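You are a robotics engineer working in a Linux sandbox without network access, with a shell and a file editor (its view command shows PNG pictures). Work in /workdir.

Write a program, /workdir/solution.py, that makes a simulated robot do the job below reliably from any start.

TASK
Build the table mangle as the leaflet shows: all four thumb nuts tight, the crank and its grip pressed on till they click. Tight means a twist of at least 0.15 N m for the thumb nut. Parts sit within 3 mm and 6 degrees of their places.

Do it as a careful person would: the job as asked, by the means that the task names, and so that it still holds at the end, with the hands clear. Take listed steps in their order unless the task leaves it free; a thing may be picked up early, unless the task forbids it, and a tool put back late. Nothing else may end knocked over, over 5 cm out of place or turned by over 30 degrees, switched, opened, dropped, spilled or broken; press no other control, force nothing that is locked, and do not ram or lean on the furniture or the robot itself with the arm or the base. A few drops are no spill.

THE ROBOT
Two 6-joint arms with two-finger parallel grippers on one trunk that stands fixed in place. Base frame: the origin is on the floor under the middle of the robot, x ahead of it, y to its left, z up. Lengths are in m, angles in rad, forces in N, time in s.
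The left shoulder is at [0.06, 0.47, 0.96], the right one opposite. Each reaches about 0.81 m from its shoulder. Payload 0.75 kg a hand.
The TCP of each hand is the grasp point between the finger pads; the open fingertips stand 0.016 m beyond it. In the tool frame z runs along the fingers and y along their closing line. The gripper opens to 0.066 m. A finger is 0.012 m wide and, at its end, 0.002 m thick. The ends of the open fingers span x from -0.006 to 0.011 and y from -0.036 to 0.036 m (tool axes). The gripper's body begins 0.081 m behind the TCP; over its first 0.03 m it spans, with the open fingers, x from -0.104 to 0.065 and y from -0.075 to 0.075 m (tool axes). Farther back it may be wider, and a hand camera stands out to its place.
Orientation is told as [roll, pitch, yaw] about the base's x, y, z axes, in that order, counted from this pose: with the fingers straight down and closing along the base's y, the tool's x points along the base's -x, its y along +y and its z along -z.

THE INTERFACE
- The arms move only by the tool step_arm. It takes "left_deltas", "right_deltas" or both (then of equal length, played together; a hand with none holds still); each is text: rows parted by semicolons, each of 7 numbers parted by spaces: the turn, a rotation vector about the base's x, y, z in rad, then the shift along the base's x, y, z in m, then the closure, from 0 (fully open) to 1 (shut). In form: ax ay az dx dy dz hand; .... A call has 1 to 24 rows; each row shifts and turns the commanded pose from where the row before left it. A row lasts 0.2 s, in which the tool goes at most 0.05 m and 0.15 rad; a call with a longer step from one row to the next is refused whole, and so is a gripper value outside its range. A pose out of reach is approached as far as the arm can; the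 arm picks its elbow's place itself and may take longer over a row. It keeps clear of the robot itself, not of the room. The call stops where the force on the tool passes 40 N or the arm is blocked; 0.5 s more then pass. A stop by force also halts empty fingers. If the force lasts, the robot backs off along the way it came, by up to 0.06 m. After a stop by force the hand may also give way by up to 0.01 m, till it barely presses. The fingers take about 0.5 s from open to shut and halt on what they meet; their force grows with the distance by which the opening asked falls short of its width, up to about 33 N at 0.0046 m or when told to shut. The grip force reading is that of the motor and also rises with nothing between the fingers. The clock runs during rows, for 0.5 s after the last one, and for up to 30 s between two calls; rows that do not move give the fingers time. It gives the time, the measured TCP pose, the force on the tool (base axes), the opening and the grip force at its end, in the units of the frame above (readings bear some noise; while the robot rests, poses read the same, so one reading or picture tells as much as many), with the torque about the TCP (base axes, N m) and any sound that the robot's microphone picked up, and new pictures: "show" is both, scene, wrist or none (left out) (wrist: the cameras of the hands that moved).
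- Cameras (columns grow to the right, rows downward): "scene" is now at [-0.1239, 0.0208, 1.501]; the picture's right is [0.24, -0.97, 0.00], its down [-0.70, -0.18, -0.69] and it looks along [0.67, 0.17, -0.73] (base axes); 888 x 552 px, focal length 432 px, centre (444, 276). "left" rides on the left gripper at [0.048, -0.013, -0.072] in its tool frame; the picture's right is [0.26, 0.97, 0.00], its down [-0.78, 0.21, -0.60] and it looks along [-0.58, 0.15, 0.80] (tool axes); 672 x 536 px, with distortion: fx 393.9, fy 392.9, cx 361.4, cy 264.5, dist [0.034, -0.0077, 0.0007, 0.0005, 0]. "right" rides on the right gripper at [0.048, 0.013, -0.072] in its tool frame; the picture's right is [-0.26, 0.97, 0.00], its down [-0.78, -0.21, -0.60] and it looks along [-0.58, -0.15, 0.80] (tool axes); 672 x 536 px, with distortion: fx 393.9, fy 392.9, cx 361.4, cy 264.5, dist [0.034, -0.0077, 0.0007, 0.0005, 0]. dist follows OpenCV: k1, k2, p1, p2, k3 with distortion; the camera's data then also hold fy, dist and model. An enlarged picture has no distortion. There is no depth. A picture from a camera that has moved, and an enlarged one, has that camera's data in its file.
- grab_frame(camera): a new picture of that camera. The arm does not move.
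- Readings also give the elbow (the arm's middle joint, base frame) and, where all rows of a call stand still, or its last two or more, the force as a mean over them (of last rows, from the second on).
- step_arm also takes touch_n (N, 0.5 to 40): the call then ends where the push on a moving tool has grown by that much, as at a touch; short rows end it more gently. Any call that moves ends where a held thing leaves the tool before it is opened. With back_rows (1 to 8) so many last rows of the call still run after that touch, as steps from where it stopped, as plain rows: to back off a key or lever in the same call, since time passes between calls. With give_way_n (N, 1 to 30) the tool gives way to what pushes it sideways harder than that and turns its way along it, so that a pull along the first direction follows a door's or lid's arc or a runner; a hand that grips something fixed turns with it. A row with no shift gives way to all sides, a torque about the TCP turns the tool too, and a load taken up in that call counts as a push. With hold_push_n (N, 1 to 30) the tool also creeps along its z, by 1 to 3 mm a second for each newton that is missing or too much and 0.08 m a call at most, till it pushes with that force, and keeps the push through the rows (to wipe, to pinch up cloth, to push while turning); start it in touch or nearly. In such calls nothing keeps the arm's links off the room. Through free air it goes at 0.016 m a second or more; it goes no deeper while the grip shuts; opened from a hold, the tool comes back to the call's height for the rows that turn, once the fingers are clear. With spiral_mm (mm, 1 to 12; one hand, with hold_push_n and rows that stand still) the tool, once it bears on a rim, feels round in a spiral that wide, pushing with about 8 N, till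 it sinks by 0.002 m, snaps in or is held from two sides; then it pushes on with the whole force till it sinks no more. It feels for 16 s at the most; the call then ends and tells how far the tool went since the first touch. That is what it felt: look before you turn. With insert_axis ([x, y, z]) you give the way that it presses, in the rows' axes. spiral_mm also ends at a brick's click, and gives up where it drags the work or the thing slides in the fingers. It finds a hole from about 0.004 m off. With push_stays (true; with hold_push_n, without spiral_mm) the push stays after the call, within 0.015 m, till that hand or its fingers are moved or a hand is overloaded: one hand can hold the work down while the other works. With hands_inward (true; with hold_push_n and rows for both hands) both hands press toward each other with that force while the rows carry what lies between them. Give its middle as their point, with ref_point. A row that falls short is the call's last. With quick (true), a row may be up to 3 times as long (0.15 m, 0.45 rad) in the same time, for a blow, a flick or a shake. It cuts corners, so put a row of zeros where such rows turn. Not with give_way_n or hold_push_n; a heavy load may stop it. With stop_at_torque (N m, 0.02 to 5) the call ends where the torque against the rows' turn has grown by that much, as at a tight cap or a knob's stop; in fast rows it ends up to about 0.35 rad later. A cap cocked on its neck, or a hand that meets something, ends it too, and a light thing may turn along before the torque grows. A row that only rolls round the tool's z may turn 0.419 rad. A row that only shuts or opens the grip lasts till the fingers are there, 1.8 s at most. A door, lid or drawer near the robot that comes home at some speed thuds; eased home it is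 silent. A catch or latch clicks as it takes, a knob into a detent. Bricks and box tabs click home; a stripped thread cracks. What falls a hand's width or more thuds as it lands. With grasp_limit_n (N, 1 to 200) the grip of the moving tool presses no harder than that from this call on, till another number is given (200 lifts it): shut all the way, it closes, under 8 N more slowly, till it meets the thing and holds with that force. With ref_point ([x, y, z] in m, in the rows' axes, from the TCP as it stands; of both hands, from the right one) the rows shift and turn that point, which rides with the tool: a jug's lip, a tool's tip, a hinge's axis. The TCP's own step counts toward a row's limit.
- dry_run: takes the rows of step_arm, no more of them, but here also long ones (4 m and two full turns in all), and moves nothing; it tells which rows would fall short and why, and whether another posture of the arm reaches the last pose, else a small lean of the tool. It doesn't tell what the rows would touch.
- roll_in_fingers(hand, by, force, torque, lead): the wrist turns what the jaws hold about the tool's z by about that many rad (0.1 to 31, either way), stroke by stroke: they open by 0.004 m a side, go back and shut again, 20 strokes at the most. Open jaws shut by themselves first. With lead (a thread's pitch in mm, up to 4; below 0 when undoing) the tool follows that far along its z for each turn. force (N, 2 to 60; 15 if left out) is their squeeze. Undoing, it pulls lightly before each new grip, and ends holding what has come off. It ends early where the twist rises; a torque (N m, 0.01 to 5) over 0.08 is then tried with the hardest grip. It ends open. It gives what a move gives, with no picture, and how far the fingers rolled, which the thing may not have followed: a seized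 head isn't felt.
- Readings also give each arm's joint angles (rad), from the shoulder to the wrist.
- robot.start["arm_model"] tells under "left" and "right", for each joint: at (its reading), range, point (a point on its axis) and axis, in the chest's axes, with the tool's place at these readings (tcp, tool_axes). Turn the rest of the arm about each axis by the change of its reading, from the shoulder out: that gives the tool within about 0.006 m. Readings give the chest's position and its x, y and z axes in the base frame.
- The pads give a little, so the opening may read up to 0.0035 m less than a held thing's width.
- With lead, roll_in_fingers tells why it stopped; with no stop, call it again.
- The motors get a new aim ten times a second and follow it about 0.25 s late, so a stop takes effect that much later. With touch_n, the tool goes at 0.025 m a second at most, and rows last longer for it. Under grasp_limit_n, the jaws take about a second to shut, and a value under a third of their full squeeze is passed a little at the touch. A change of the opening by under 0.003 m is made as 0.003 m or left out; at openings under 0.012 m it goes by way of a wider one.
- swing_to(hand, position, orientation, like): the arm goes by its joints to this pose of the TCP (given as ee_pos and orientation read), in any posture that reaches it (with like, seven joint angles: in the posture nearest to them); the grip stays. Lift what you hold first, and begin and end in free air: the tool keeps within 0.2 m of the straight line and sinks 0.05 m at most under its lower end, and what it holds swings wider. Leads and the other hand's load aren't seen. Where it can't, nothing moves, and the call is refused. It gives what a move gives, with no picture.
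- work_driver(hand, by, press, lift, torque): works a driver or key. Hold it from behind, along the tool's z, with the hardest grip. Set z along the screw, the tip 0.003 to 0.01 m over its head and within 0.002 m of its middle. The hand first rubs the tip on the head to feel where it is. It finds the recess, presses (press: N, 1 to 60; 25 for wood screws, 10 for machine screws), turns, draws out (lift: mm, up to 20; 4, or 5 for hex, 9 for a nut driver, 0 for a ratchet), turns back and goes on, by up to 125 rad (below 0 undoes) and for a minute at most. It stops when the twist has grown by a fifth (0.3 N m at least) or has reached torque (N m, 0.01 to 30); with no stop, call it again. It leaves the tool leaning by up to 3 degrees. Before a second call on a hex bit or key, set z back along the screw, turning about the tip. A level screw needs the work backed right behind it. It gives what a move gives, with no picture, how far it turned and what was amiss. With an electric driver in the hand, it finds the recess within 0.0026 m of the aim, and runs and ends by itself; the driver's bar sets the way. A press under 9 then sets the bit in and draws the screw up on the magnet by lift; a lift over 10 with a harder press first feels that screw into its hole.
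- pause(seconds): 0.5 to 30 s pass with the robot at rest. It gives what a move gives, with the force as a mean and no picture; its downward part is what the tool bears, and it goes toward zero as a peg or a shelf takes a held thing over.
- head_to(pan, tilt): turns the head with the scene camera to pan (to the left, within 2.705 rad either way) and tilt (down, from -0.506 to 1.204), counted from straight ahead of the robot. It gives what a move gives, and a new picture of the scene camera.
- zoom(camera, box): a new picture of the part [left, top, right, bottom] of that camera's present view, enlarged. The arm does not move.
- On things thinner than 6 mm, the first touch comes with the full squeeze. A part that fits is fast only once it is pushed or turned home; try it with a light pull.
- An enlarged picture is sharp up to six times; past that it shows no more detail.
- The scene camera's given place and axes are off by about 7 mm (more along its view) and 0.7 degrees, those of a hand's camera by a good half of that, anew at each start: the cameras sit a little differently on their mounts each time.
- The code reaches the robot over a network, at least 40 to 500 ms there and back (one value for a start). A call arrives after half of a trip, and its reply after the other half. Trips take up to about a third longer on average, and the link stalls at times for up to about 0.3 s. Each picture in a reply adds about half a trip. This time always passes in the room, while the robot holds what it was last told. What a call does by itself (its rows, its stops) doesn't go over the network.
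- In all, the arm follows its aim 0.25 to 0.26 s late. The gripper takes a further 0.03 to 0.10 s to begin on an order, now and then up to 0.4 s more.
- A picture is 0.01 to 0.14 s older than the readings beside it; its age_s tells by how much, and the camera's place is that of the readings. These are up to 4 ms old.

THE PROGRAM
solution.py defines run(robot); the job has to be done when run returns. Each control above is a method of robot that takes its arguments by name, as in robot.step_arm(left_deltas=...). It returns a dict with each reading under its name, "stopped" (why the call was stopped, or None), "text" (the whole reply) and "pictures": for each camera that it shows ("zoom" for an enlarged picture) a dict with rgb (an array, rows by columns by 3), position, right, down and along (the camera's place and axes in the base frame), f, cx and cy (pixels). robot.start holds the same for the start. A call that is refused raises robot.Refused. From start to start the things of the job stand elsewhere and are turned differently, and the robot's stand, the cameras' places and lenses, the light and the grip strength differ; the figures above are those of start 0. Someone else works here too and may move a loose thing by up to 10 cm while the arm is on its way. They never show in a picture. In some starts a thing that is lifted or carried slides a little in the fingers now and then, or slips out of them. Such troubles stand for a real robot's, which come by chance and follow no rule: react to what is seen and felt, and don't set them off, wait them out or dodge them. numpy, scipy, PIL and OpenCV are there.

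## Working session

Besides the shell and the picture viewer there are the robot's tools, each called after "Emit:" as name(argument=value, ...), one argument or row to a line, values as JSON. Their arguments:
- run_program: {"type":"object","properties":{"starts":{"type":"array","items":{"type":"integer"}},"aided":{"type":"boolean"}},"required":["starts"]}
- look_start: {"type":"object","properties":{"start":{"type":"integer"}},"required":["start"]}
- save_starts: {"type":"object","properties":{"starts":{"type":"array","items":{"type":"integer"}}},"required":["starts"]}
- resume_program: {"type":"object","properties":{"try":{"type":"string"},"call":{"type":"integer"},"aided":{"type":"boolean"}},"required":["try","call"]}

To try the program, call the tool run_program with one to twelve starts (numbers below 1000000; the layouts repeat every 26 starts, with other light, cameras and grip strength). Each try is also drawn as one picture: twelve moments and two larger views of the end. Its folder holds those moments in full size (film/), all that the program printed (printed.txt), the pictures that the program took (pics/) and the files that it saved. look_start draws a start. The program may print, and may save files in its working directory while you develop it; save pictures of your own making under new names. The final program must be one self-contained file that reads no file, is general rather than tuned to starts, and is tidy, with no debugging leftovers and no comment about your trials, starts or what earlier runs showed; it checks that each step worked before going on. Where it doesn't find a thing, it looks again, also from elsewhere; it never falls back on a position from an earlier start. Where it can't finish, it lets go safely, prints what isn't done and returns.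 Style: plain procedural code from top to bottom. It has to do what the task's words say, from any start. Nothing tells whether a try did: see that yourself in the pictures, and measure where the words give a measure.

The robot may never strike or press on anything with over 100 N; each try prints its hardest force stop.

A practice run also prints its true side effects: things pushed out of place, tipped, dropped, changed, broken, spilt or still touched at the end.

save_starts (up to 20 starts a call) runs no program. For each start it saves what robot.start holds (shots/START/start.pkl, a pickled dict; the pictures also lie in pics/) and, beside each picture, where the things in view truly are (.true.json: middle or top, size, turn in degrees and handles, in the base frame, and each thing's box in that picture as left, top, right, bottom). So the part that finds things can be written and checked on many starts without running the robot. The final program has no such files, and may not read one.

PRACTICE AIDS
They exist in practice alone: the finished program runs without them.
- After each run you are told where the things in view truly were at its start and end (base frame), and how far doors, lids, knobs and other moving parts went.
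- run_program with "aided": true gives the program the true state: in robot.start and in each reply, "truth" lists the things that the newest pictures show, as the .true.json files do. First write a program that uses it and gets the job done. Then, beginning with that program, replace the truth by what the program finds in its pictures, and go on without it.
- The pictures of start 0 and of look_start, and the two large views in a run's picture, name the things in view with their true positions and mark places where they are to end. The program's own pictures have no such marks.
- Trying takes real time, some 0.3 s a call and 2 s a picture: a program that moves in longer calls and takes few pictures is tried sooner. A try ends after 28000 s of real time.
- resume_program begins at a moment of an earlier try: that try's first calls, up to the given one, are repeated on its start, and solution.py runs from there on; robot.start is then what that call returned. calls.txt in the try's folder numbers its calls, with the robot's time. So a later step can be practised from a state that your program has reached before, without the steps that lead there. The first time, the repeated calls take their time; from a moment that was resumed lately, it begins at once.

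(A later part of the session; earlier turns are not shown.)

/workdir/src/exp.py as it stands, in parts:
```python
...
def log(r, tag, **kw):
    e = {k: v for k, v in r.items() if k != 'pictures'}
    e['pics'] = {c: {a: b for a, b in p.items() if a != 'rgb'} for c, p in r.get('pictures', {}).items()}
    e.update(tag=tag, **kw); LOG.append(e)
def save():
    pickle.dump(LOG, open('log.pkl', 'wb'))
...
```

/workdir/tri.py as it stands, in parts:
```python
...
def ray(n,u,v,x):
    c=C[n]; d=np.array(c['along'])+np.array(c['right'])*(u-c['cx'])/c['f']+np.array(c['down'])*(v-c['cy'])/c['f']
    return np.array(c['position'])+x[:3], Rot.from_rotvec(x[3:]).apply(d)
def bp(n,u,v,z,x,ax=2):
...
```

View /workdir/pics/m.png

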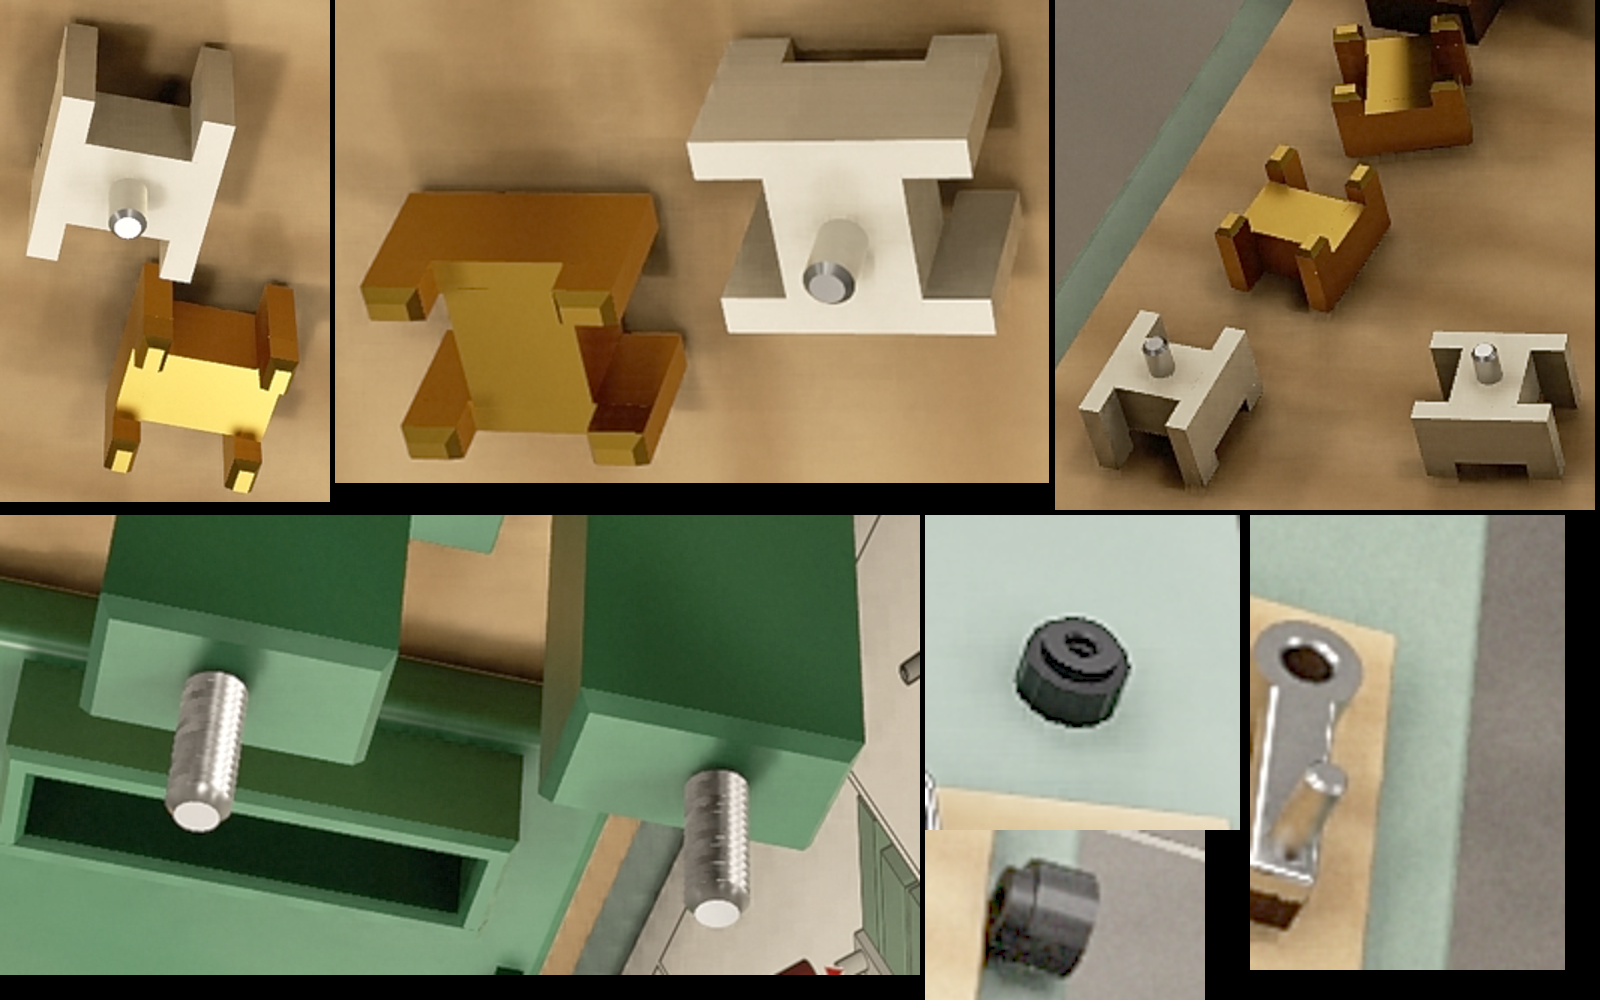

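```bash
cd /workdir; cat > src/10_math.py <<'EOF'
"""Builds the table mangle from the parts on the bench.

Every part has a solid model. Pictures are matched against the models' edges, which tells where
the parts lie, where the hands truly are and how a part sits in the fingers.
"""
import os

os.environ.setdefault("OPENBLAS_NUM_THREADS", "1")

import cv2
import numpy as np
from scipy.spatial import ConvexHull

cv2.setNumThreads(1)
MM = 0.001
DEG = np.pi / 180
X, Y, Z = np.eye(3)


# ---------------------------------------------------------------- poses (4 x 4 matrices)

def unit(v):
    v = np.asarray(v, float)
    return v / np.maximum(np.linalg.norm(v, axis=-1, keepdims=True), 1e-12)


def norm(v):
    return float(np.linalg.norm(v))


def turn(vector):
    """The rotation matrix of a rotation vector."""
    return cv2.Rodrigues(np.asarray(vector, float))[0]


def turn_vector(R):
    axis = np.array([R[2, 1] - R[1, 2], R[0, 2] - R[2, 0], R[1, 0] - R[0, 1]]) / 2
    sine, cosine = norm(axis), (np.trace(R) - 1) / 2
    if sine < 1e-4 and cosine < 0:
        return cv2.Rodrigues(np.ascontiguousarray(R))[0].ravel()
    return axis * (np.arctan2(sine, cosine) / sine if sine > 1e-9 else 1.0)


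def turn_between(a, b):
    """The shortest rotation that takes direction a to direction b."""
    axis = np.cross(a, b)
    if norm(axis) < 1e-9:
        axis = np.cross(a, X if abs(a[0]) < 0.9 else Y)
    return turn(unit(axis) * angle_between(a, b))


def angle_between(a, b):
    return float(np.arccos(np.clip(unit(a) @ unit(b), -1, 1)))


def pose(at=(0, 0, 0), R=None):
    T = np.eye(4)
    T[:3, 3] = at
    if R is not None:
        T[:3, :3] = R
    return T


def spot(x, y, z, R=None):
    """A pose given in millimetres."""
    return pose(np.array([x, y, z]) * MM, R)


def inverse(T):
    return pose(-T[:3, :3].T @ T[:3, 3], T[:3, :3].T)


def carry(T, points):
    return np.asarray(points) @ T[:3, :3].T + T[:3, 3]


def nudge(step, pivot):
    """The motion that turns by step[3:] about the pivot and shifts it by step[:3]."""
    R = turn(step[3:])
    return pose(pivot + step[:3] - R @ pivot, R)


def step_of(motion, pivot):
    return np.r_[carry(motion, pivot) - pivot, turn_vector(motion[:3, :3])]


def spread(shift, angle):
    """The covariance of a step, from its deviations in mm and degrees (one or three of each)."""
    return np.diag(np.r_[np.ones(3) * shift * MM, np.ones(3) * angle * DEG] ** 2)


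# ---------------------------------------------------------------- solid models

def solid(corners):
    """The convex hull of corners (mm): its planes, and its edges with their two face normals."""
    corners = np.unique(np.round(np.asarray(corners, float), 6), axis=0) * MM
    hull = ConvexHull(corners)
    edges = []
    for face, (triangle, neighbours) in enumerate(zip(hull.simplices, hull.neighbors)):
        for k, other in enumerate(neighbours):
            n1, n2 = hull.equations[face, :3], hull.equations[other, :3]
            if other > face and n1 @ n2 < 0.9999:
                edges.append([corners[triangle[k - 1]], corners[triangle[k - 2]], n1, n2])
    distinct = np.unique(np.round(hull.equations, 4) + 0.0, axis=0, return_index=True)[1]
    return {"planes": hull.equations[distinct], "corners": corners[hull.vertices], "edges": np.array(edges)}


def block(x, y, z, top=0.0, foot=0.0, corner=0.0):
    """A box between the given bounds, its top, foot and upright corners bevelled."""
    def outline(inset, height):
        (x0, x1), (y0, y1) = sorted(x), sorted(y)
        arc = np.linspace(0, np.pi / 2, 5)
        radius = max(corner - inset, 0.0)
        keep = inset + radius
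        return [(cx + sx * radius * np.cos(a), cy + sy * radius * np.sin(a), height) for a in arc
                for cx, sx in ((x0 + keep, -1), (x1 - keep, 1)) for cy, sy in ((y0 + keep, -1), (y1 - keep, 1))]
    return solid(outline(foot, z[0]) + outline(0, z[0] + foot) + outline(0, z[1] - top) + outline(top, z[1]))


def circle(radius, centre, axis):
    count = 48 if radius > 12 else 32 if radius > 5 else 20
    a = np.arange(count)[:, None] * 2 * np.pi / count
    u = unit(np.cross(axis, X if abs(axis[0]) < 0.9 else Y))
    return np.asarray(centre) + radius * 1.003 * (np.cos(a) * u + np.sin(a) * np.cross(axis, u))


def rod(radius, ends, axis=Z, at=(0, 0, 0), bevels=(0, 0)):
    """A cylinder along an axis through a point, its two ends bevelled."""
    (a, b), (p, q) = ends, bevels
    profile = [(radius - p, a), (radius, a + p), (radius, b - q), (radius - q, b)]
    return solid(np.vstack([circle(r, np.asarray(at) + h * axis, axis) for r, h in profile]))


def mark(outline, normal):
    """The edges of a closed outline (mm) on a face, such as the rim of a hole."""
    outline = np.asarray(outline, float) * MM
    return np.array([[a, b, normal, normal] for a, b in zip(outline, np.roll(outline, 1, 0))])


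def hole(radius, centre, normal):
    return mark(circle(radius, centre, normal), normal)


def square(x, y, z):
    return mark([(x[0], y[0], z), (x[1], y[0], z), (x[1], y[1], z), (x[0], y[1], z)], Z)


def depth_in(body, points):
    """How deep points lie in a solid (below zero: outside)."""
    return -(points @ body["planes"][:, :3].T + body["planes"][:, 3]).max(axis=1)


def shape(solids, marks=(), spacing=1.0):
    """A model: solids, and points along those of their edges that no other solid covers."""
    rows = []
    for index, edges in enumerate([body["edges"] for body in solids] + list(marks)):
        lengths = np.linalg.norm(edges[:, 1] - edges[:, 0], axis=1)
        counts = np.maximum(1, np.round(lengths / (spacing * MM))).astype(int)
        share = np.concatenate([(np.arange(n) + 0.5) / n for n in counts])[:, None]
        a, b, n1, n2 = np.repeat(edges, counts, axis=0).transpose(1, 0, 2)
        points, free = a + share * (b - a), np.ones(len(a), bool)
        for other in solids[:index] + solids[index + 1:] if index < len(solids) else []:
            for out, back in ((n1, n2), (n2, n1)):
                free &= depth_in(other, points + 0.1 * MM * (out - 0.5 * unit(back - out * (out * back).sum(1)[:, None]))) < 0
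        sharp = ((n1 * n2).sum(1) < 0.9) | (index >= len(solids))
        rows.append(np.c_[points, unit(b - a), n1, n2, sharp, np.repeat(lengths / counts, counts)][free])
    rows = np.vstack(rows)
    corners = np.vstack([body["corners"] for body in solids])
    low, high = corners.min(0), corners.max(0)
    return {"solids": solids, "points": rows[:, :3], "along": rows[:, 3:6], "n1": rows[:, 6:9], "n2": rows[:, 9:12],
            "sharp": rows[:, 12] > 0, "length": rows[:, 13], "rank": np.arange(len(rows)) * 0.6180339887 % 1,
            "corners": corners, "low": low, "high": high, "middle": (low + high) / 2, "radius": norm(high - low) / 2}
EOF
cat > src/30_vision.py <<'EOF'


# ---------------------------------------------------------------- pictures

def view_of(picture):
    """A picture without distortion, with its camera's pose."""
    rgb, f, cx, cy = np.ascontiguousarray(picture["rgb"]), picture["f"], picture["cx"], picture["cy"]
    valid = np.ones(rgb.shape[:2], np.uint8)
    if "dist" in picture:
        lens = np.array([[f, 0, cx], [0, picture["fy"], cy], [0, 0, 1]])
        plain = np.array([[f, 0, cx], [0, f, cy], [0, 0, 1]])
        maps = cv2.initUndistortRectifyMap(lens, np.array(picture["dist"], float), None, plain, rgb.shape[1::-1], cv2.CV_32FC1)
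        rgb, valid = cv2.remap(rgb, *maps, cv2.INTER_CUBIC), cv2.remap(valid, *maps, cv2.INTER_NEAREST)
    u, _, vt = np.linalg.svd(np.column_stack([picture["right"], picture["down"], picture["along"]]))
    told = pose(picture["position"], u @ vt)
    valid = cv2.erode(valid, np.ones((7, 7), np.uint8), borderValue=0)
    return {"rgb": rgb, "valid": valid, "f": f, "centre": np.array([cx, cy]) - PIXEL_ORIGIN, "told": told, "pose": told, "smooth": {}}


def project(view, points):
    local = carry(inverse(view["pose"]), points)
    return view["centre"] + view["f"] * local[..., :2] / np.maximum(local[..., 2:], 0.005), local[..., 2]


def sight_line(view, pixel):
    return unit(view["pose"][:3, :3] @ np.r_[(np.asarray(pixel) - view["centre"]) / view["f"], 1])


def smoothed(view, blur):
    """The picture with its dark tones lifted, blurred by so many pixels."""
    if blur not in view["smooth"]:
        tones = np.log(np.arange(256, dtype=np.float32) + 45) * 110
        view["smooth"][blur] = cv2.GaussianBlur(tones[view["rgb"]], (0, 0), blur)
    return view["smooth"][blur]


def hidden(view, points, pixels, things):
    """Which points the things hide from the camera."""
    out = np.zeros(len(points), bool)
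    if not len(points):
        return out
    low, high = pixels.min(0), pixels.max(0)
    for thing in things:
        model, back = thing["shape"], inverse(thing["pose"])
        middle, distance = project(view, carry(thing["pose"], model["middle"]))
        reach = 2 * view["f"] * model["radius"] / max(distance - model["radius"], 1e-4)
        if distance < -model["radius"] or np.any(middle + reach < low) or np.any(middle - reach > high):
            continue
        eye, local = carry(back, view["pose"][:3, 3]), carry(back, points)
        local = local + unit(eye - local) * 0.25 * MM
        for body in model["solids"]:
            outline, depth = project(view, carry(thing["pose"], body["corners"]))
            near = ~out
            if depth.min() > 0.006:
                near &= np.all((pixels >= outline.min(0)) & (pixels <= outline.max(0)), axis=1)
            if near.any() and depth.max() > 0:
                normals, offsets = body["planes"][:, :3], body["planes"][:, 3] + 0.04 * MM - thing.get("margin", 0)
                start, end = local[near] @ normals.T + offsets, normals @ eye + offsets
                crossing = start / np.where(np.abs(start - end) < 1e-12, 1e-12, start - end)
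                enter = np.where(start > 0, np.where(end < start, crossing, 9), 0).max(axis=1)
                leave = np.where((end > 0) & (start <= 0), crossing, 1).min(axis=1)
                out[near] = (enter < leave) & (end.max() > 0)
    return out


def visible_edges(view, group, others, gap):
    """Points on the edges of a group of things that the view shows, about gap pixels apart.

    Gives the points, their edges' normals in the picture (outward on an outline), whether they lie
    on an outline, and the thing that each belongs to.
    """
    found, height, width = [], *view["valid"].shape
    for index, thing in enumerate(group):
        model, T = thing["shape"], thing["pose"]
        to_eye = carry(inverse(T), view["pose"][:3, 3]) - model["points"]
        distance = np.linalg.norm(to_eye, axis=1)
        f1, f2 = (model["n1"] * to_eye).sum(1) / distance, (model["n2"] * to_eye).sum(1) / distance
        outline = (f1 > 0) != (f2 > 0)
        keep = (outline | (np.minimum(f1, f2) > 0.08) & model["sharp"]) & (model["rank"] * gap * distance < model["length"] * view["f"])
        points, along = carry(T, model["points"][keep]), model["along"][keep] @ T[:3, :3].T
        outward = (model["n1"] + model["n2"])[keep] @ T[:3, :3].T
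        pixels, depth = project(view, points)
        tangent = project(view, points + along * 1e-4)[0] - pixels
        normals = unit(tangent[:, ::-1] * [1, -1])
        normals *= np.where(((project(view, points + outward * 1e-4)[0] - pixels) * normals).sum(1) < 0, -1, 1)[:, None]
        column, row = np.clip(np.round(pixels), 0, [width - 1, height - 1]).astype(int).T
        good = (depth > 0.02) & (view["valid"][row, column] > 0) & (np.linalg.norm(tangent, axis=1) * depth > 0.25e-4 * view["f"])
        found.append(np.c_[points, normals, outline[keep], np.full(len(points), index), pixels][good])
    found = np.vstack(found)
    found = found[~hidden(view, found[:, :3], found[:, 7:], list(group) + list(others) + view.get("screens", []))]
    return found[:, :3], found[:, 3:5], found[:, 5] > 0, found[:, 6].astype(int)


def edge_candidates(view, pixels, normals, reach):
    """For each pixel the strongest edges across its normal: their offsets and strengths (0 to 1)."""
    blur = 0.7 if reach < 8 else 1.2 if reach < 20 else 2.0
    stride = 0.5 if reach < 8 else 1.0
    offsets = np.arange(-reach - 1, reach + 1.01, stride)
    line = pixels[:, None] + offsets[None, :, None] * normals[:, None]
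    image, tangents = smoothed(view, blur), normals[:, None, ::-1] * [1, -1]
    slopes = [np.gradient(cv2.remap(image, (line + side * blur * tangents).astype(np.float32), None, cv2.INTER_CUBIC,
                                    borderMode=cv2.BORDER_REPLICATE), stride, axis=1) for side in (-2.0, 0.0, 2.0)]
    slope = np.linalg.norm(sum(slopes) / 3, axis=2) - 0.25 * np.linalg.norm(slopes[0] - slopes[2], axis=2)
    left, middle, right = slope[:, :-2], slope[:, 1:-1], slope[:, 2:]
    peaks = np.where((middle > left) & (middle >= right), np.maximum(middle - 0.6, 0), 0)
    best = np.argsort(-peaks, axis=1)[:, :5]
    left, middle, right, peaks = (np.take_along_axis(a, best, 1) for a in (left, middle, right, peaks))
    exact = 0.5 * (left - right) / np.minimum(left - 2 * middle + right, -1e-6)
    return offsets[1:-1][best] + stride * np.clip(exact, -0.5, 0.5), peaks / (peaks + 4.0 / blur)


def edge_slopes(view, points, normals, pivot):
    """How far a step about the pivot moves the points across their edges, in pixels."""
    R = view["pose"][:3, :3]
    local = (points - view["pose"][:3, 3]) @ R
    across = np.c_[normals, -(normals * local[:, :2]).sum(1) / local[:, 2]] * view["f"] / local[:, 2:] @ R.T
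    return np.c_[across, np.cross(points - pivot, across)]


def moved(group, motion):
    return [dict(thing, pose=motion @ thing["pose"]) for thing in group]


def match(views, group, others, prior, pivot, reaches=(10, 4), start=None, gap=5.0):
    """The rigid motion of a group of things that lays their edges on those in the pictures.

    prior is the covariance of that motion as a step about the pivot. The result also holds the
    step's covariance, the number of edge points and the share of them that found an edge.
    """
    motion, weight = np.eye(4) if start is None else start, np.linalg.inv(prior)
    result = {"motion": motion, "score": 0.0, "count": 0, "cov": prior, "seen": np.zeros((6, 6))}
    for reach in reaches:
        here, centre, data = moved(group, motion), carry(motion, pivot), []
        for view in views:
            points, normals, _, _ = visible_edges(view, here, others, gap if reach < 8 else 1.5 * gap)
            if len(points):
                data.append((edge_slopes(view, points, normals, centre), *edge_candidates(view, project(view, points)[0], normals, reach)))
        if not data:
            return dict(result, score=0.0, count=0)
        slopes, offsets, strengths = (np.vstack(part) for part in zip(*data))
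        step, so_far = np.zeros(6), step_of(motion, pivot)
        for width in np.geomspace(reach / 2, max(0.7, reach / 7), 7):
            share = strengths * np.exp(-0.5 * ((offsets - (slopes @ step)[:, None]) / width) ** 2)
            total = share.sum(1) + 1e-9
            trust = total / (total + 0.2) * np.minimum(total, 1) / (2 * width) ** 2
            seen = slopes.T @ (slopes * trust[:, None])
            step = np.linalg.solve(seen + weight, slopes.T @ (trust * (share * offsets).sum(1) / total) - weight @ so_far)
        motion = nudge(step, centre) @ motion
        hits = (strengths * np.exp(-0.5 * ((offsets - (slopes @ step)[:, None]) / 1.0) ** 2)).max(axis=1)
        result = {"motion": motion, "score": float(hits.mean()), "count": len(hits), "cov": np.linalg.inv(seen + weight), "seen": seen}
    return result


def best_shifts(view, group, others, reach, count=3):
    """The shifts in the picture, of up to reach pixels, at which the group's edges meet most edges."""
    scale = max(1, int(round(reach / 25)))
    points, normals, _, _ = visible_edges(view, group, others, 3.0 * scale)
    if len(points) < 8:
        return []
    image = smoothed(view, 0.7 if scale == 1 else 1.2 if scale == 2 else 2.0)[::scale, ::scale]
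    gx, gy = cv2.Sobel(image, -1, 1, 0) / 8, cv2.Sobel(image, -1, 0, 1) / 8
    xx, xy, yy = (gx * gx).sum(2), (gx * gy).sum(2), (gy * gy).sum(2)
    power = np.sqrt(xx + yy) + 1e-6
    span = int(reach / scale) + 1
    fields = [np.pad(cv2.GaussianBlur(a / power / (power + 6), (0, 0), 1.0), span) for a in (xx - yy, 2 * xy)]
    pixels = np.clip(np.round(project(view, points)[0] / scale), 0, np.array(power.shape[::-1]) - 1).astype(int)
    total = np.zeros((2 * span + 1,) * 2, np.float32)
    for (u, v), (nx, ny) in zip(pixels, normals):
        window = np.s_[v:v + 2 * span + 1, u:u + 2 * span + 1]
        total += (nx * nx - ny * ny) * fields[0][window] + 2 * nx * ny * fields[1][window]
    rows, columns = np.nonzero(total == cv2.dilate(total, np.ones((5, 5), np.uint8)))
    order = np.argsort(-total[rows, columns])[:count]
    return [(total[rows[k], columns[k]] / len(pixels), (np.array([columns[k], rows[k]]) - span) * scale) for k in order]


def search(view, group, others, prior, pivot, reach, rolls=(0,), count=3):
    """Like match, for a group that may be up to reach pixels off and rolled about the line of sight."""
    eye = view["pose"][:3, 3]
    pixel, starts = project(view, pivot)[0], []
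    for roll in rolls:
        rolled = nudge(np.r_[0, 0, 0, unit(pivot - eye) * roll * DEG], pivot)
        for value, shift in best_shifts(view, moved(group, rolled), others, reach, count):
            starts.append((value, pose(eye + sight_line(view, pixel + shift) * norm(pivot - eye) - pivot) @ rolled))
    starts.sort(key=lambda start: -start[0])
    starts = [motion for value, motion in starts[:count] if value > 0.6 * starts[0][0]] or [None]
    results = [match([view], group, others, prior, pivot, (max(8, reach // 4), 8, 4), start) for start in starts]
    return max(results, key=lambda result: result["score"] * min(1, result["count"] / 30))
EOF
cat > models_par.py <<'EOF'
D0=dict(bx0=-235,bx1=65,by=370,pw=60,pl=113,ph=10,pc=2,pb=1,sy=95,sox=41.5,soy=13.5,sz=30,sb=1,six=36.5,siy=8.5,sc=1.5,
 rx=53.5,rw=2,rl=50,rz=15,rb=1,hx=42,hy=14,hz=12,hb=1,hix=36.5,hiy=8.5,
 fw=36,ft=8,fs=7.5,fsb=45,fh=142,fc=1.5,stx=24,str=3,stz=158,stb=1,
 lw=7,lh=15,lg=8.5,ly=13.5,lx=16,lhx=7.5,lz=22.5,lc=1,
 uw=7,uh=7.5,ug=8.5,uy=13.5,ux=16,uhx=7.5,uz=22.5,upr=3,upz=32,upb=1,
 kx=8,ky=14,kz=18,kr=3.3,
 tp0=83,tp1=107,tw=36,tz=8,tbw=15,tbz=8,trl=60,trw=7,trz=26,trb=1.5,thr=3.5,thy=95,
 rr=20,rl2=82,rbv=1.5,jr=7,jl=114,jb=0.5,sr=4.5,sl=133,sbv=0.5,
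 nr=10.7,ncr=8,ncz=4,nz=15,nhr=3,
 gr=9,gl=34,gb=2,ghr=3.5,
 chr=9,chl=20,chh=4.5,caw=6,ca0=12,ca1=18,cal=50,cpl=44,cpr=3,cpe=38,
 qx=50,qy=79,qz=20,qc=8,qf=2,qw=1.5)
def make(name,d,V):
    g=type('o',(),d); block,rod,hole,square,shape,X,Y,Z=[V[k] for k in 'block rod hole square shape X Y Z'.split()]
    S=(-1,1); pm=lambda a:(-a,a)
    if name=='board': return shape([block((g.bx0,g.bx1),pm(g.by),(-10,0))],spacing=3)
    if name=='base':
        return shape([block(pm(g.pw),pm(g.pl),(0,g.ph),top=g.pb,corner=g.pc)]+[block(pm(g.sox),(s*g.sy-g.soy,s*g.sy+g.soy),(g.ph,g.sz),top=g.sb) for s in S]
          +[block((s*g.rx-g.rw,s*g.rx+g.rw),pm(g.rl),(g.ph,g.rz),top=g.rb) for s in S],
          [square(pm(g.six+c),(s*g.sy-g.siy-c,s*g.sy+g.siy+c),g.sz+0.01) for s in S for c in (g.sc,)],spacing=1.5)
    if name=='holder': return shape([block(pm(g.hx),pm(g.hy),(0,g.hz),top=g.hb)],spacing=1.5)
    if name=='frame':
        return shape([block(pm(g.fw),pm(g.ft),(0,g.fsb))]+[block((s*g.fs,s*g.fw),pm(g.ft),(g.fsb,g.fh),top=g.fc) for s in S]+[rod(g.str,(g.fh,g.stz),Z,(s*g.stx,0,0),(0,g.stb)) for s in S],spacing=1.2)
    if name=='lower bearing':
        return shape([block(pm(g.lw),pm(g.ly),(0,g.lh))]+[block((s*g.lw,s*g.lx),(t*g.lg,t*g.ly),(0,g.lh)) for s in S for t in S]+[block((s*g.lhx,s*g.lx),(t*g.lg,t*g.ly),(g.lh,g.lz),top=g.lc) for s in S for t in S],spacing=.7)
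    if name=='upper bearing':
        return shape([block(pm(g.uw),pm(g.uy),(g.uh,g.uz))]+[block((s*g.uw,s*g.ux),(t*g.ug,t*g.uy),(g.uh,g.uz)) for s in S for t in S]+[block((s*g.uhx,s*g.ux),(t*g.ug,t*g.uy),(0,g.uh)) for s in S for t in S]+[rod(g.upr,(g.uz,g.upz),bevels=(0,g.upb))],spacing=.7)
    if name=='rubber buffer': return shape([block(pm(g.kx),pm(g.ky),(0,g.kz))],[hole(g.kr,(0,0,g.kz),Z)],spacing=.7)
    if name=='top bar':
        return shape([block(pm(g.tw),(s*g.tp0,s*g.tp1),(0,g.tz)) for s in S]+[block(pm(g.tbw),pm(g.tp0),(0,g.tbz)),block(pm(g.trw),pm(g.trl),(g.tbz,g.trz),top=g.trb)],[hole(g.thr,(s*g.stx,t*g.thy,g.tz),Z) for s in S for t in S],spacing=1.2)
    if name in('top roller','drive roller'):
        return shape([rod(g.rr,pm(g.rl2),Y,bevels=(g.rbv,g.rbv)),rod(g.jr,(g.rl2,g.jl),Y,bevels=(0,g.jb)),rod(g.jr,(-g.jl,-g.rl2),Y,bevels=(g.jb,0))]+([rod(g.sr,(-g.sl,-g.jl),Y,bevels=(g.sbv,0))] if name[0]=='d' else []),spacing=1.5)
    if name=='thumb nut': return shape([rod(g.ncr,(0,g.ncz)),rod(g.nr,(g.ncz,g.nz))],[hole(g.nhr,(0,0,g.nz),Z),hole(g.nhr,(0,0,0),-Z)],spacing=.7)
    if name=='grip': return shape([rod(g.gr,(-g.gl,0),Y,bevels=(g.gb,0))],[hole(g.ghr,(0,0,0),Y)],spacing=.7)
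    if name=='crank':
        return shape([rod(g.chr,(-g.chl,0),Y),block(pm(g.caw),(-g.ca1,-g.ca0),(-g.cal,-6)),rod(g.cpr,(-g.cpe,-g.ca1),Y,(0,0,-g.cpl))],[hole(g.chh,(0,0,0),Y),hole(g.chh,(0,-g.chl,0),-Y)],spacing=.7)
    if name=='drip pan':
        return shape([block(pm(g.qx),pm(g.qy),(0,g.qz),foot=g.qf,corner=g.qc)],spacing=1.5)
EOF
cat > dev.py <<'EOF'
import json,glob,pickle,sys,os
import numpy as np
from PIL import Image,ImageDraw
np.set_printoptions(precision=2,suppress=True,linewidth=200)
def load(files):
    V={'PIXEL_ORIGIN':0.5}
    exec(compile(''.join(open('src/'+f).read() for f in files),'lib','exec'),V); return V
def picture(f):
    p=json.load(open(f[:-4]+'.json')); p['rgb']=np.asarray(Image.open(f).convert('RGB')); return p
def overlay(V,view,group,others=(),s=1,crop=None,gap=3,col=(0,255,255)):
    im=Image.fromarray(view['rgb']); 
    pts=V['visible_edges'](view,group,others,gap)[0]; uv=V['project'](view,pts)[0]
    if crop=='auto' and len(uv): crop=(*(uv.min(0)-20).astype(int),*(uv.max(0)+20).astype(int))
    if crop is not None and crop!='auto': im=im.crop(crop); uv=uv-crop[:2]
    if s>20: s=s/max(im.size)
    im=im.resize((int(im.width*s),int(im.height*s)),Image.BICUBIC); d=ImageDraw.Draw(im)
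    for u,v in (uv+.5)*s-.5: d.rectangle((u,v,u+0.9,v+0.9),fill=col)
    return im
def sheet(ims,out='pics/m.png',cols=3,labels=None):
    w=max(i.width for i in ims); h=max(i.height for i in ims)
    W=Image.new('RGB',(cols*w,h*((len(ims)+cols-1)//cols)))
    for k,i in enumerate(ims):
        i=i.copy()
        if labels: ImageDraw.Draw(i).text((3,3),str(labels[k]),fill=(255,255,0),font_size=14,stroke_width=1,stroke_fill=(0,0,0))
        W.paste(i,(k%cols*w,k//cols*h))
    W.save(out)
EOF
cat > cal1.py <<'EOF'
from dev import *
import time
from models_par import *
V=load(['10_math.py','30_vision.py']); globals().update({k:v for k,v in V.items() if k[0]!='_'})
names=['board','base','holder','frame','lower bearing','upper bearing','rubber buffer','top bar','top roller','drive roller','thumb nut','grip','crank','drip pan']
def scene(truth,O,M):
    th=lambda n,T:dict(name=n,shape=M[n],pose=T)
    B=pose(O); W=[th('board',B),th('base',B),th('holder',B@spot(0,255,0)),th('holder',B@spot(0,330,0))]
    for t in truth:
        n=t['name']; c=np.array(t['centre']); R=turn(Z*(t['yaw']+90)*DEG)
        if n=='side frame': W.append(th('frame',pose([c[0],c[1],.75],R)))
        elif 'roller' in n: W.append(th(n,pose([c[0],c[1]+(.0095 if n[0]=='d' else 0),.774])))
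        elif n!='crank' and t['tilt']==0: W.append(th(n,pose([c[0],c[1],.75],R)))
    return W
if __name__=='__main__':
    t=time.time(); M={n:make(n,D0,V) for n in names}; print(time.time()-t,{n:len(M[n]['points']) for n in M})
    W=scene(json.load(open('shots/1/pics/000_scene.true.json'))['things'],np.array([.463,.15,.75]),M)
    out={}; ims=[]; lab=[]
    for f in sorted(glob.glob('runs/006_start1/pics/*.png'))[3:]:
        if 'scene' in f: continue
        v=view_of(picture(f)); t=time.time()
        if v['f']<500: v['valid'][cv2.dilate((cv2.blur(v['rgb'],(5,5)).max(2)<32).astype('uint8'),np.ones((9,9)))>0]=0
        eye,ax=v['pose'][:3,3],v['pose'][:3,2]; piv=eye+ax*(0.76-eye[2])/ax[2]
        r=search(v,W,[],spread(15,3),piv,int(v['f']*0.085) if v['f']<2000 else 60,rolls=(-4,-2,0,2,4))
        r=match([v],W,[],spread(15,3),piv,(8,4),r['motion'])
        v['pose']=inverse(r['motion'])@v['pose']; e=inverse(v['told'])@v['pose']
        print(f[-13:-4],'%.2f'%r['score'],r['count'],1000*(v['pose'][:3,3]-eye),turn_vector(v['pose'][:3,:3]@v['told'][:3,:3].T)/DEG,'%.1fs'%(time.time()-t))
        out[f]=(v['pose'],r['score'])
    pickle.dump(out,open('cal1.pkl','wb'))
EOF
python3 cal1.py
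```

```text
0.12630438804626465 {'board': 1400, 'base': 3058, 'holder': 476, 'frame': 1854, 'lower bearing': 920, 'upper bearing': 1136, 'rubber buffer': 376, 'top bar': 1730, 'top roller': 7152, 'drive roller': 7452, 'thumb nut': 1000, 'grip': 1896, 'crank': 2037, 'drip pan': 1282}
/004_left 0.62 1468 [-1.27  3.68 -1.66] [ 1.05 -1.92 -1.78] 0.7s
/005_zoom 0.52 1135 [-1.61  2.9  -2.19] [ 1.32 -1.97 -1.88] 0.4s
/008_zoom 0.55 1011 [ 5.01 -5.88  2.24] [ 1.59 -1.33 -2.69] 0.3s
/012_zoom 0.54 1043 [-9.53 -2.1  -2.31] [ 0.23 -1.54 -2.55] 0.3s
/015_left 0.62 1344 [-1.31  6.04 -2.87] [ 1.28 -1.71 -2.17] 0.6s
/016_zoom 0.51 860 [-5.74  2.94 -5.16] [ 1.79 -2.62 -1.98] 0.3s
/019_zoom 0.50 1013 [ 2.33 -0.54  2.36] [ 2.14 -1.51 -2.18] 0.3s
/023_zoom 0.48 1074 [-10.74  -1.53  -0.98] [ 0.39 -1.94 -2.44] 0.4s
/024_left 0.56 1233 [-1.44  3.65 -1.15] [ 1.18 -1.85 -1.45] 0.6s
/026_zoom 0.51 1096 [-2.43  4.88 -2.04] [ 1.11 -1.99 -1.86] 0.3s
/029_zoom 0.31 2169 [ 6.77  8.4  -3.23] [ 1.26 -2.12 -1.34] 0.4s
/032_zoom 0.45 1287 [-1.11  2.05 -1.56] [ 0.72 -2.01 -2.02] 0.3s
/033_left 0.57 1328 [-0.2   4.23 -1.9 ] [ 0.91 -1.82 -2.19] 0.6s
/034_zoom 0.49 1460 [-0.29  4.57 -2.18] [ 0.8  -1.85 -2.12] 0.3s
/037_zoom 0.41 1132 [-9.52 -1.61  1.64] [ 0.03 -1.76 -1.9 ] 0.4s
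/040_left 0.64 1304 [-1.5   1.96  0.39] [-0.77 -1.25 -2.01] 0.6s
/041_zoom 0.47 1320 [-4.67  5.8  -1.76] [-1.17 -1.82 -2.57] 0.3s
/044_zoom 0.49 948 [ 3.65 -7.26  2.18] [ 1.02 -1.31 -2.34] 0.3s
/048_zoom 0.50 1352 [ 4.87 -2.73  1.09] [ 0.91 -1.73 -2.23] 0.3s
/049_left 0.54 1450 [-0.63  3.2  -1.81] [ 0.52 -1.79 -1.98] 0.6s
/051_zoom 0.43 1204 [-0.6  -2.88  3.23] [ 1.32 -1.21 -1.7 ] 0.3s
/054_zoom 0.40 1107 [-3.03 -4.11 -3.57] [ 1.5  -1.98 -1.29] 0.3s
/056_zoom 0.31 967 [ 3.22  3.12 -3.2 ] [-0.57 -2.17 -2.1 ] 0.3s
/059_left 0.54 1011 [-1.69  5.58  1.85] [-0.73 -1.5  -2.34] 0.5s
/060_zoom 0.52 953 [ 9.28 -5.63  2.33] [ 1.19  0.27 -1.5 ] 0.3s
/063_zoom 0.50 1055 [ 2.68 -0.56 -5.88] [ 0.26 -2.09 -1.8 ] 0.3s
/065_zoom 0.42 1368 [  2.17  10.76 -14.52] [-2.11 -3.31 -1.44] 0.3s
/068_zoom 0.43 972 [16.   18.22  0.44] [-2.35 -0.5  -3.66] 0.3s
/069_left 0.64 1371 [-2.17  2.34  0.73] [-1.   -1.16 -2.14] 0.6s
/070_zoom 0.45 1237 [-4.03  8.55 -1.75] [-1.72 -1.67 -2.61] 0.3s
/073_zoom 0.49 815 [ 9.5  -5.92  2.63] [ 0.43 -0.68 -2.42] 0.3s
/074_left 0.63 982 [-5.02  1.72  1.09] [-1.23 -1.24 -1.99] 0.5s
/075_zoom 0.46 1055 [-4.32  0.39 -6.57] [-1.1  -2.   -1.85] 0.3s
/078_zoom 0.47 594 [  2.49 -15.88   2.18] [ 1.28 -1.21 -1.34] 0.2s
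085_right 0.63 528 [ 7.6  -7.1   1.19] [-2.01 -0.75  1.43] 0.4s
/086_zoom 0.68 380 [ 9.34 -4.88 -0.08] [-2.36 -0.49  1.27] 0.2s
/089_zoom 0.56 223 [ 5.47 -1.5   1.94] [-2.21 -0.38  1.31] 0.2s
/092_zoom 0.56 410 [5.88 0.04 0.56] [-1.8   0.84  1.53] 0.2s
/096_zoom 0.62 427 [ 3.54 -4.57 -4.3 ] [-2.94 -0.43  1.04] 0.2s
/100_zoom 0.56 452 [2.62 2.53 0.44] [-2.27  1.15  1.31] 0.2s
102_right 0.74 262 [ 7.29 -5.69  0.65] [-2.28 -0.06  1.59] 0.3s
/103_zoom 0.69 137 [  6.12 -20.56  -2.54] [ 0.63 -0.4   1.59] 0.2s
/106_zoom 0.67 189 [10.5  -1.98  1.94] [-1.92  1.06  1.15] 0.2s
/108_zoom 0.70 309 [ 2.95 10.1   8.72] [-3.6   1.18  1.38] 0.2s
/112_zoom 0.70 145 [  7.94  -4.74 -12.91] [-3.8   0.88  0.47] 0.2s
113_right 0.58 461 [ 9.   -6.63  0.67] [-1.84 -1.07  1.37] 0.4s
/114_zoom 0.54 736 [10.58 -5.    1.97] [-2.1  -0.64  1.27] 0.3s
/116_zoom 0.60 484 [11.21 -0.35  3.87] [-2.28  0.21  1.37] 0.2s
/119_zoom 0.57 598 [7.75 1.32 2.38] [-2.13  1.21  1.83] 0.2s
120_right 0.60 285 [  3.85 -10.4    0.43] [-1.34 -0.68  1.41] 0.4s
/121_zoom 0.67 276 [ -0.46 -16.09  -0.67] [-0.59 -1.3   1.91] 0.2s
/123_zoom 0.72 291 [ 11.79 -13.09  -3.26] [0.78 2.15 2.14] 0.2s
/126_zoom 0.54 535 [-14.12  32.82  -3.63] [-7.08 -3.69 -1.1 ] 0.2s
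127_right 0.48 853 [ 2.11 -4.2  -5.9 ] [-1.85 -1.31  1.41] 0.5s
128_right 0.51 643 [ 2.58 -4.38 -5.7 ] [-1.8  -1.19  1.35] 0.4s
129_right 0.44 575 [ 3.73 -5.8  -4.89] [-1.55 -0.89  1.46] 0.4s
130_right 0.56 250 [  3.82 -16.65  -2.64] [ 0.83 -0.56  1.15] 0.4s
/135_zoom 0.52 2726 [-0.09 -5.07 -9.18] [ 0.02 -0.65 -0.14] 0.6s
/136_zoom 0.54 1665 [ 3.53  3.17 -1.3 ] [-0.53 -0.2  -0.33] 0.5s
/137_zoom 0.56 1951 [  2.22  -1.76 -14.57] [-0.2  -0.77 -0.22] 0.5s
/138_zoom 0.57 1131 [  8.52 -25.45  -1.24] [1.24 0.12 0.54] 0.4s
/139_zoom 0.72 425 [-15.8  -10.37  -6.61] [ 0.42 -1.33 -0.12] 0.3s
/140_zoom 0.65 773 [-3.52  1.08 -6.61] [-0.36 -0.79 -0.34] 0.3s
/141_zoom 0.00 0 [0. 0. 0.] [0. 0. 0.] 0.1s
/142_zoom 0.00 0 [ 0.4  -1.95  0.77] [-0.06  0.04  0.13] 0.1s
```

```bash
cd /workdir; ls; ls src runs; wc -l src/*.py *.py
```

```text
an1.py
cal1.pkl
cal1.py
dev.py
lay.py
lay2.py
models_par.py
mont.py
pics
runs
shots
solution.py
src
start0
tri.py
runs:
002_start1
004_start0
005_start1
006_start1
007_start0
007_start10
007_start11
007_start12
007_start2
007_start3
007_start4
007_start5
007_start6
007_start7
007_start8
007_start9
008_start13
008_start14
008_start15
008_start16
008_start17
008_start18
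008_start19
008_start20
008_start21
008_start22
008_start23
008_start25

src:
10_math.py
30_vision.py
exp.py
explib.py
kin0.py
  172 src/10_math.py
  187 src/30_vision.py
   91 src/exp.py
   35 src/explib.py
   33 src/kin0.py
   12 an1.py
   29 cal1.py
   26 dev.py
   14 lay.py
    6 lay2.py
   38 models_par.py
   12 mont.py
  111 solution.py
   36 tri.py
  802 total
```

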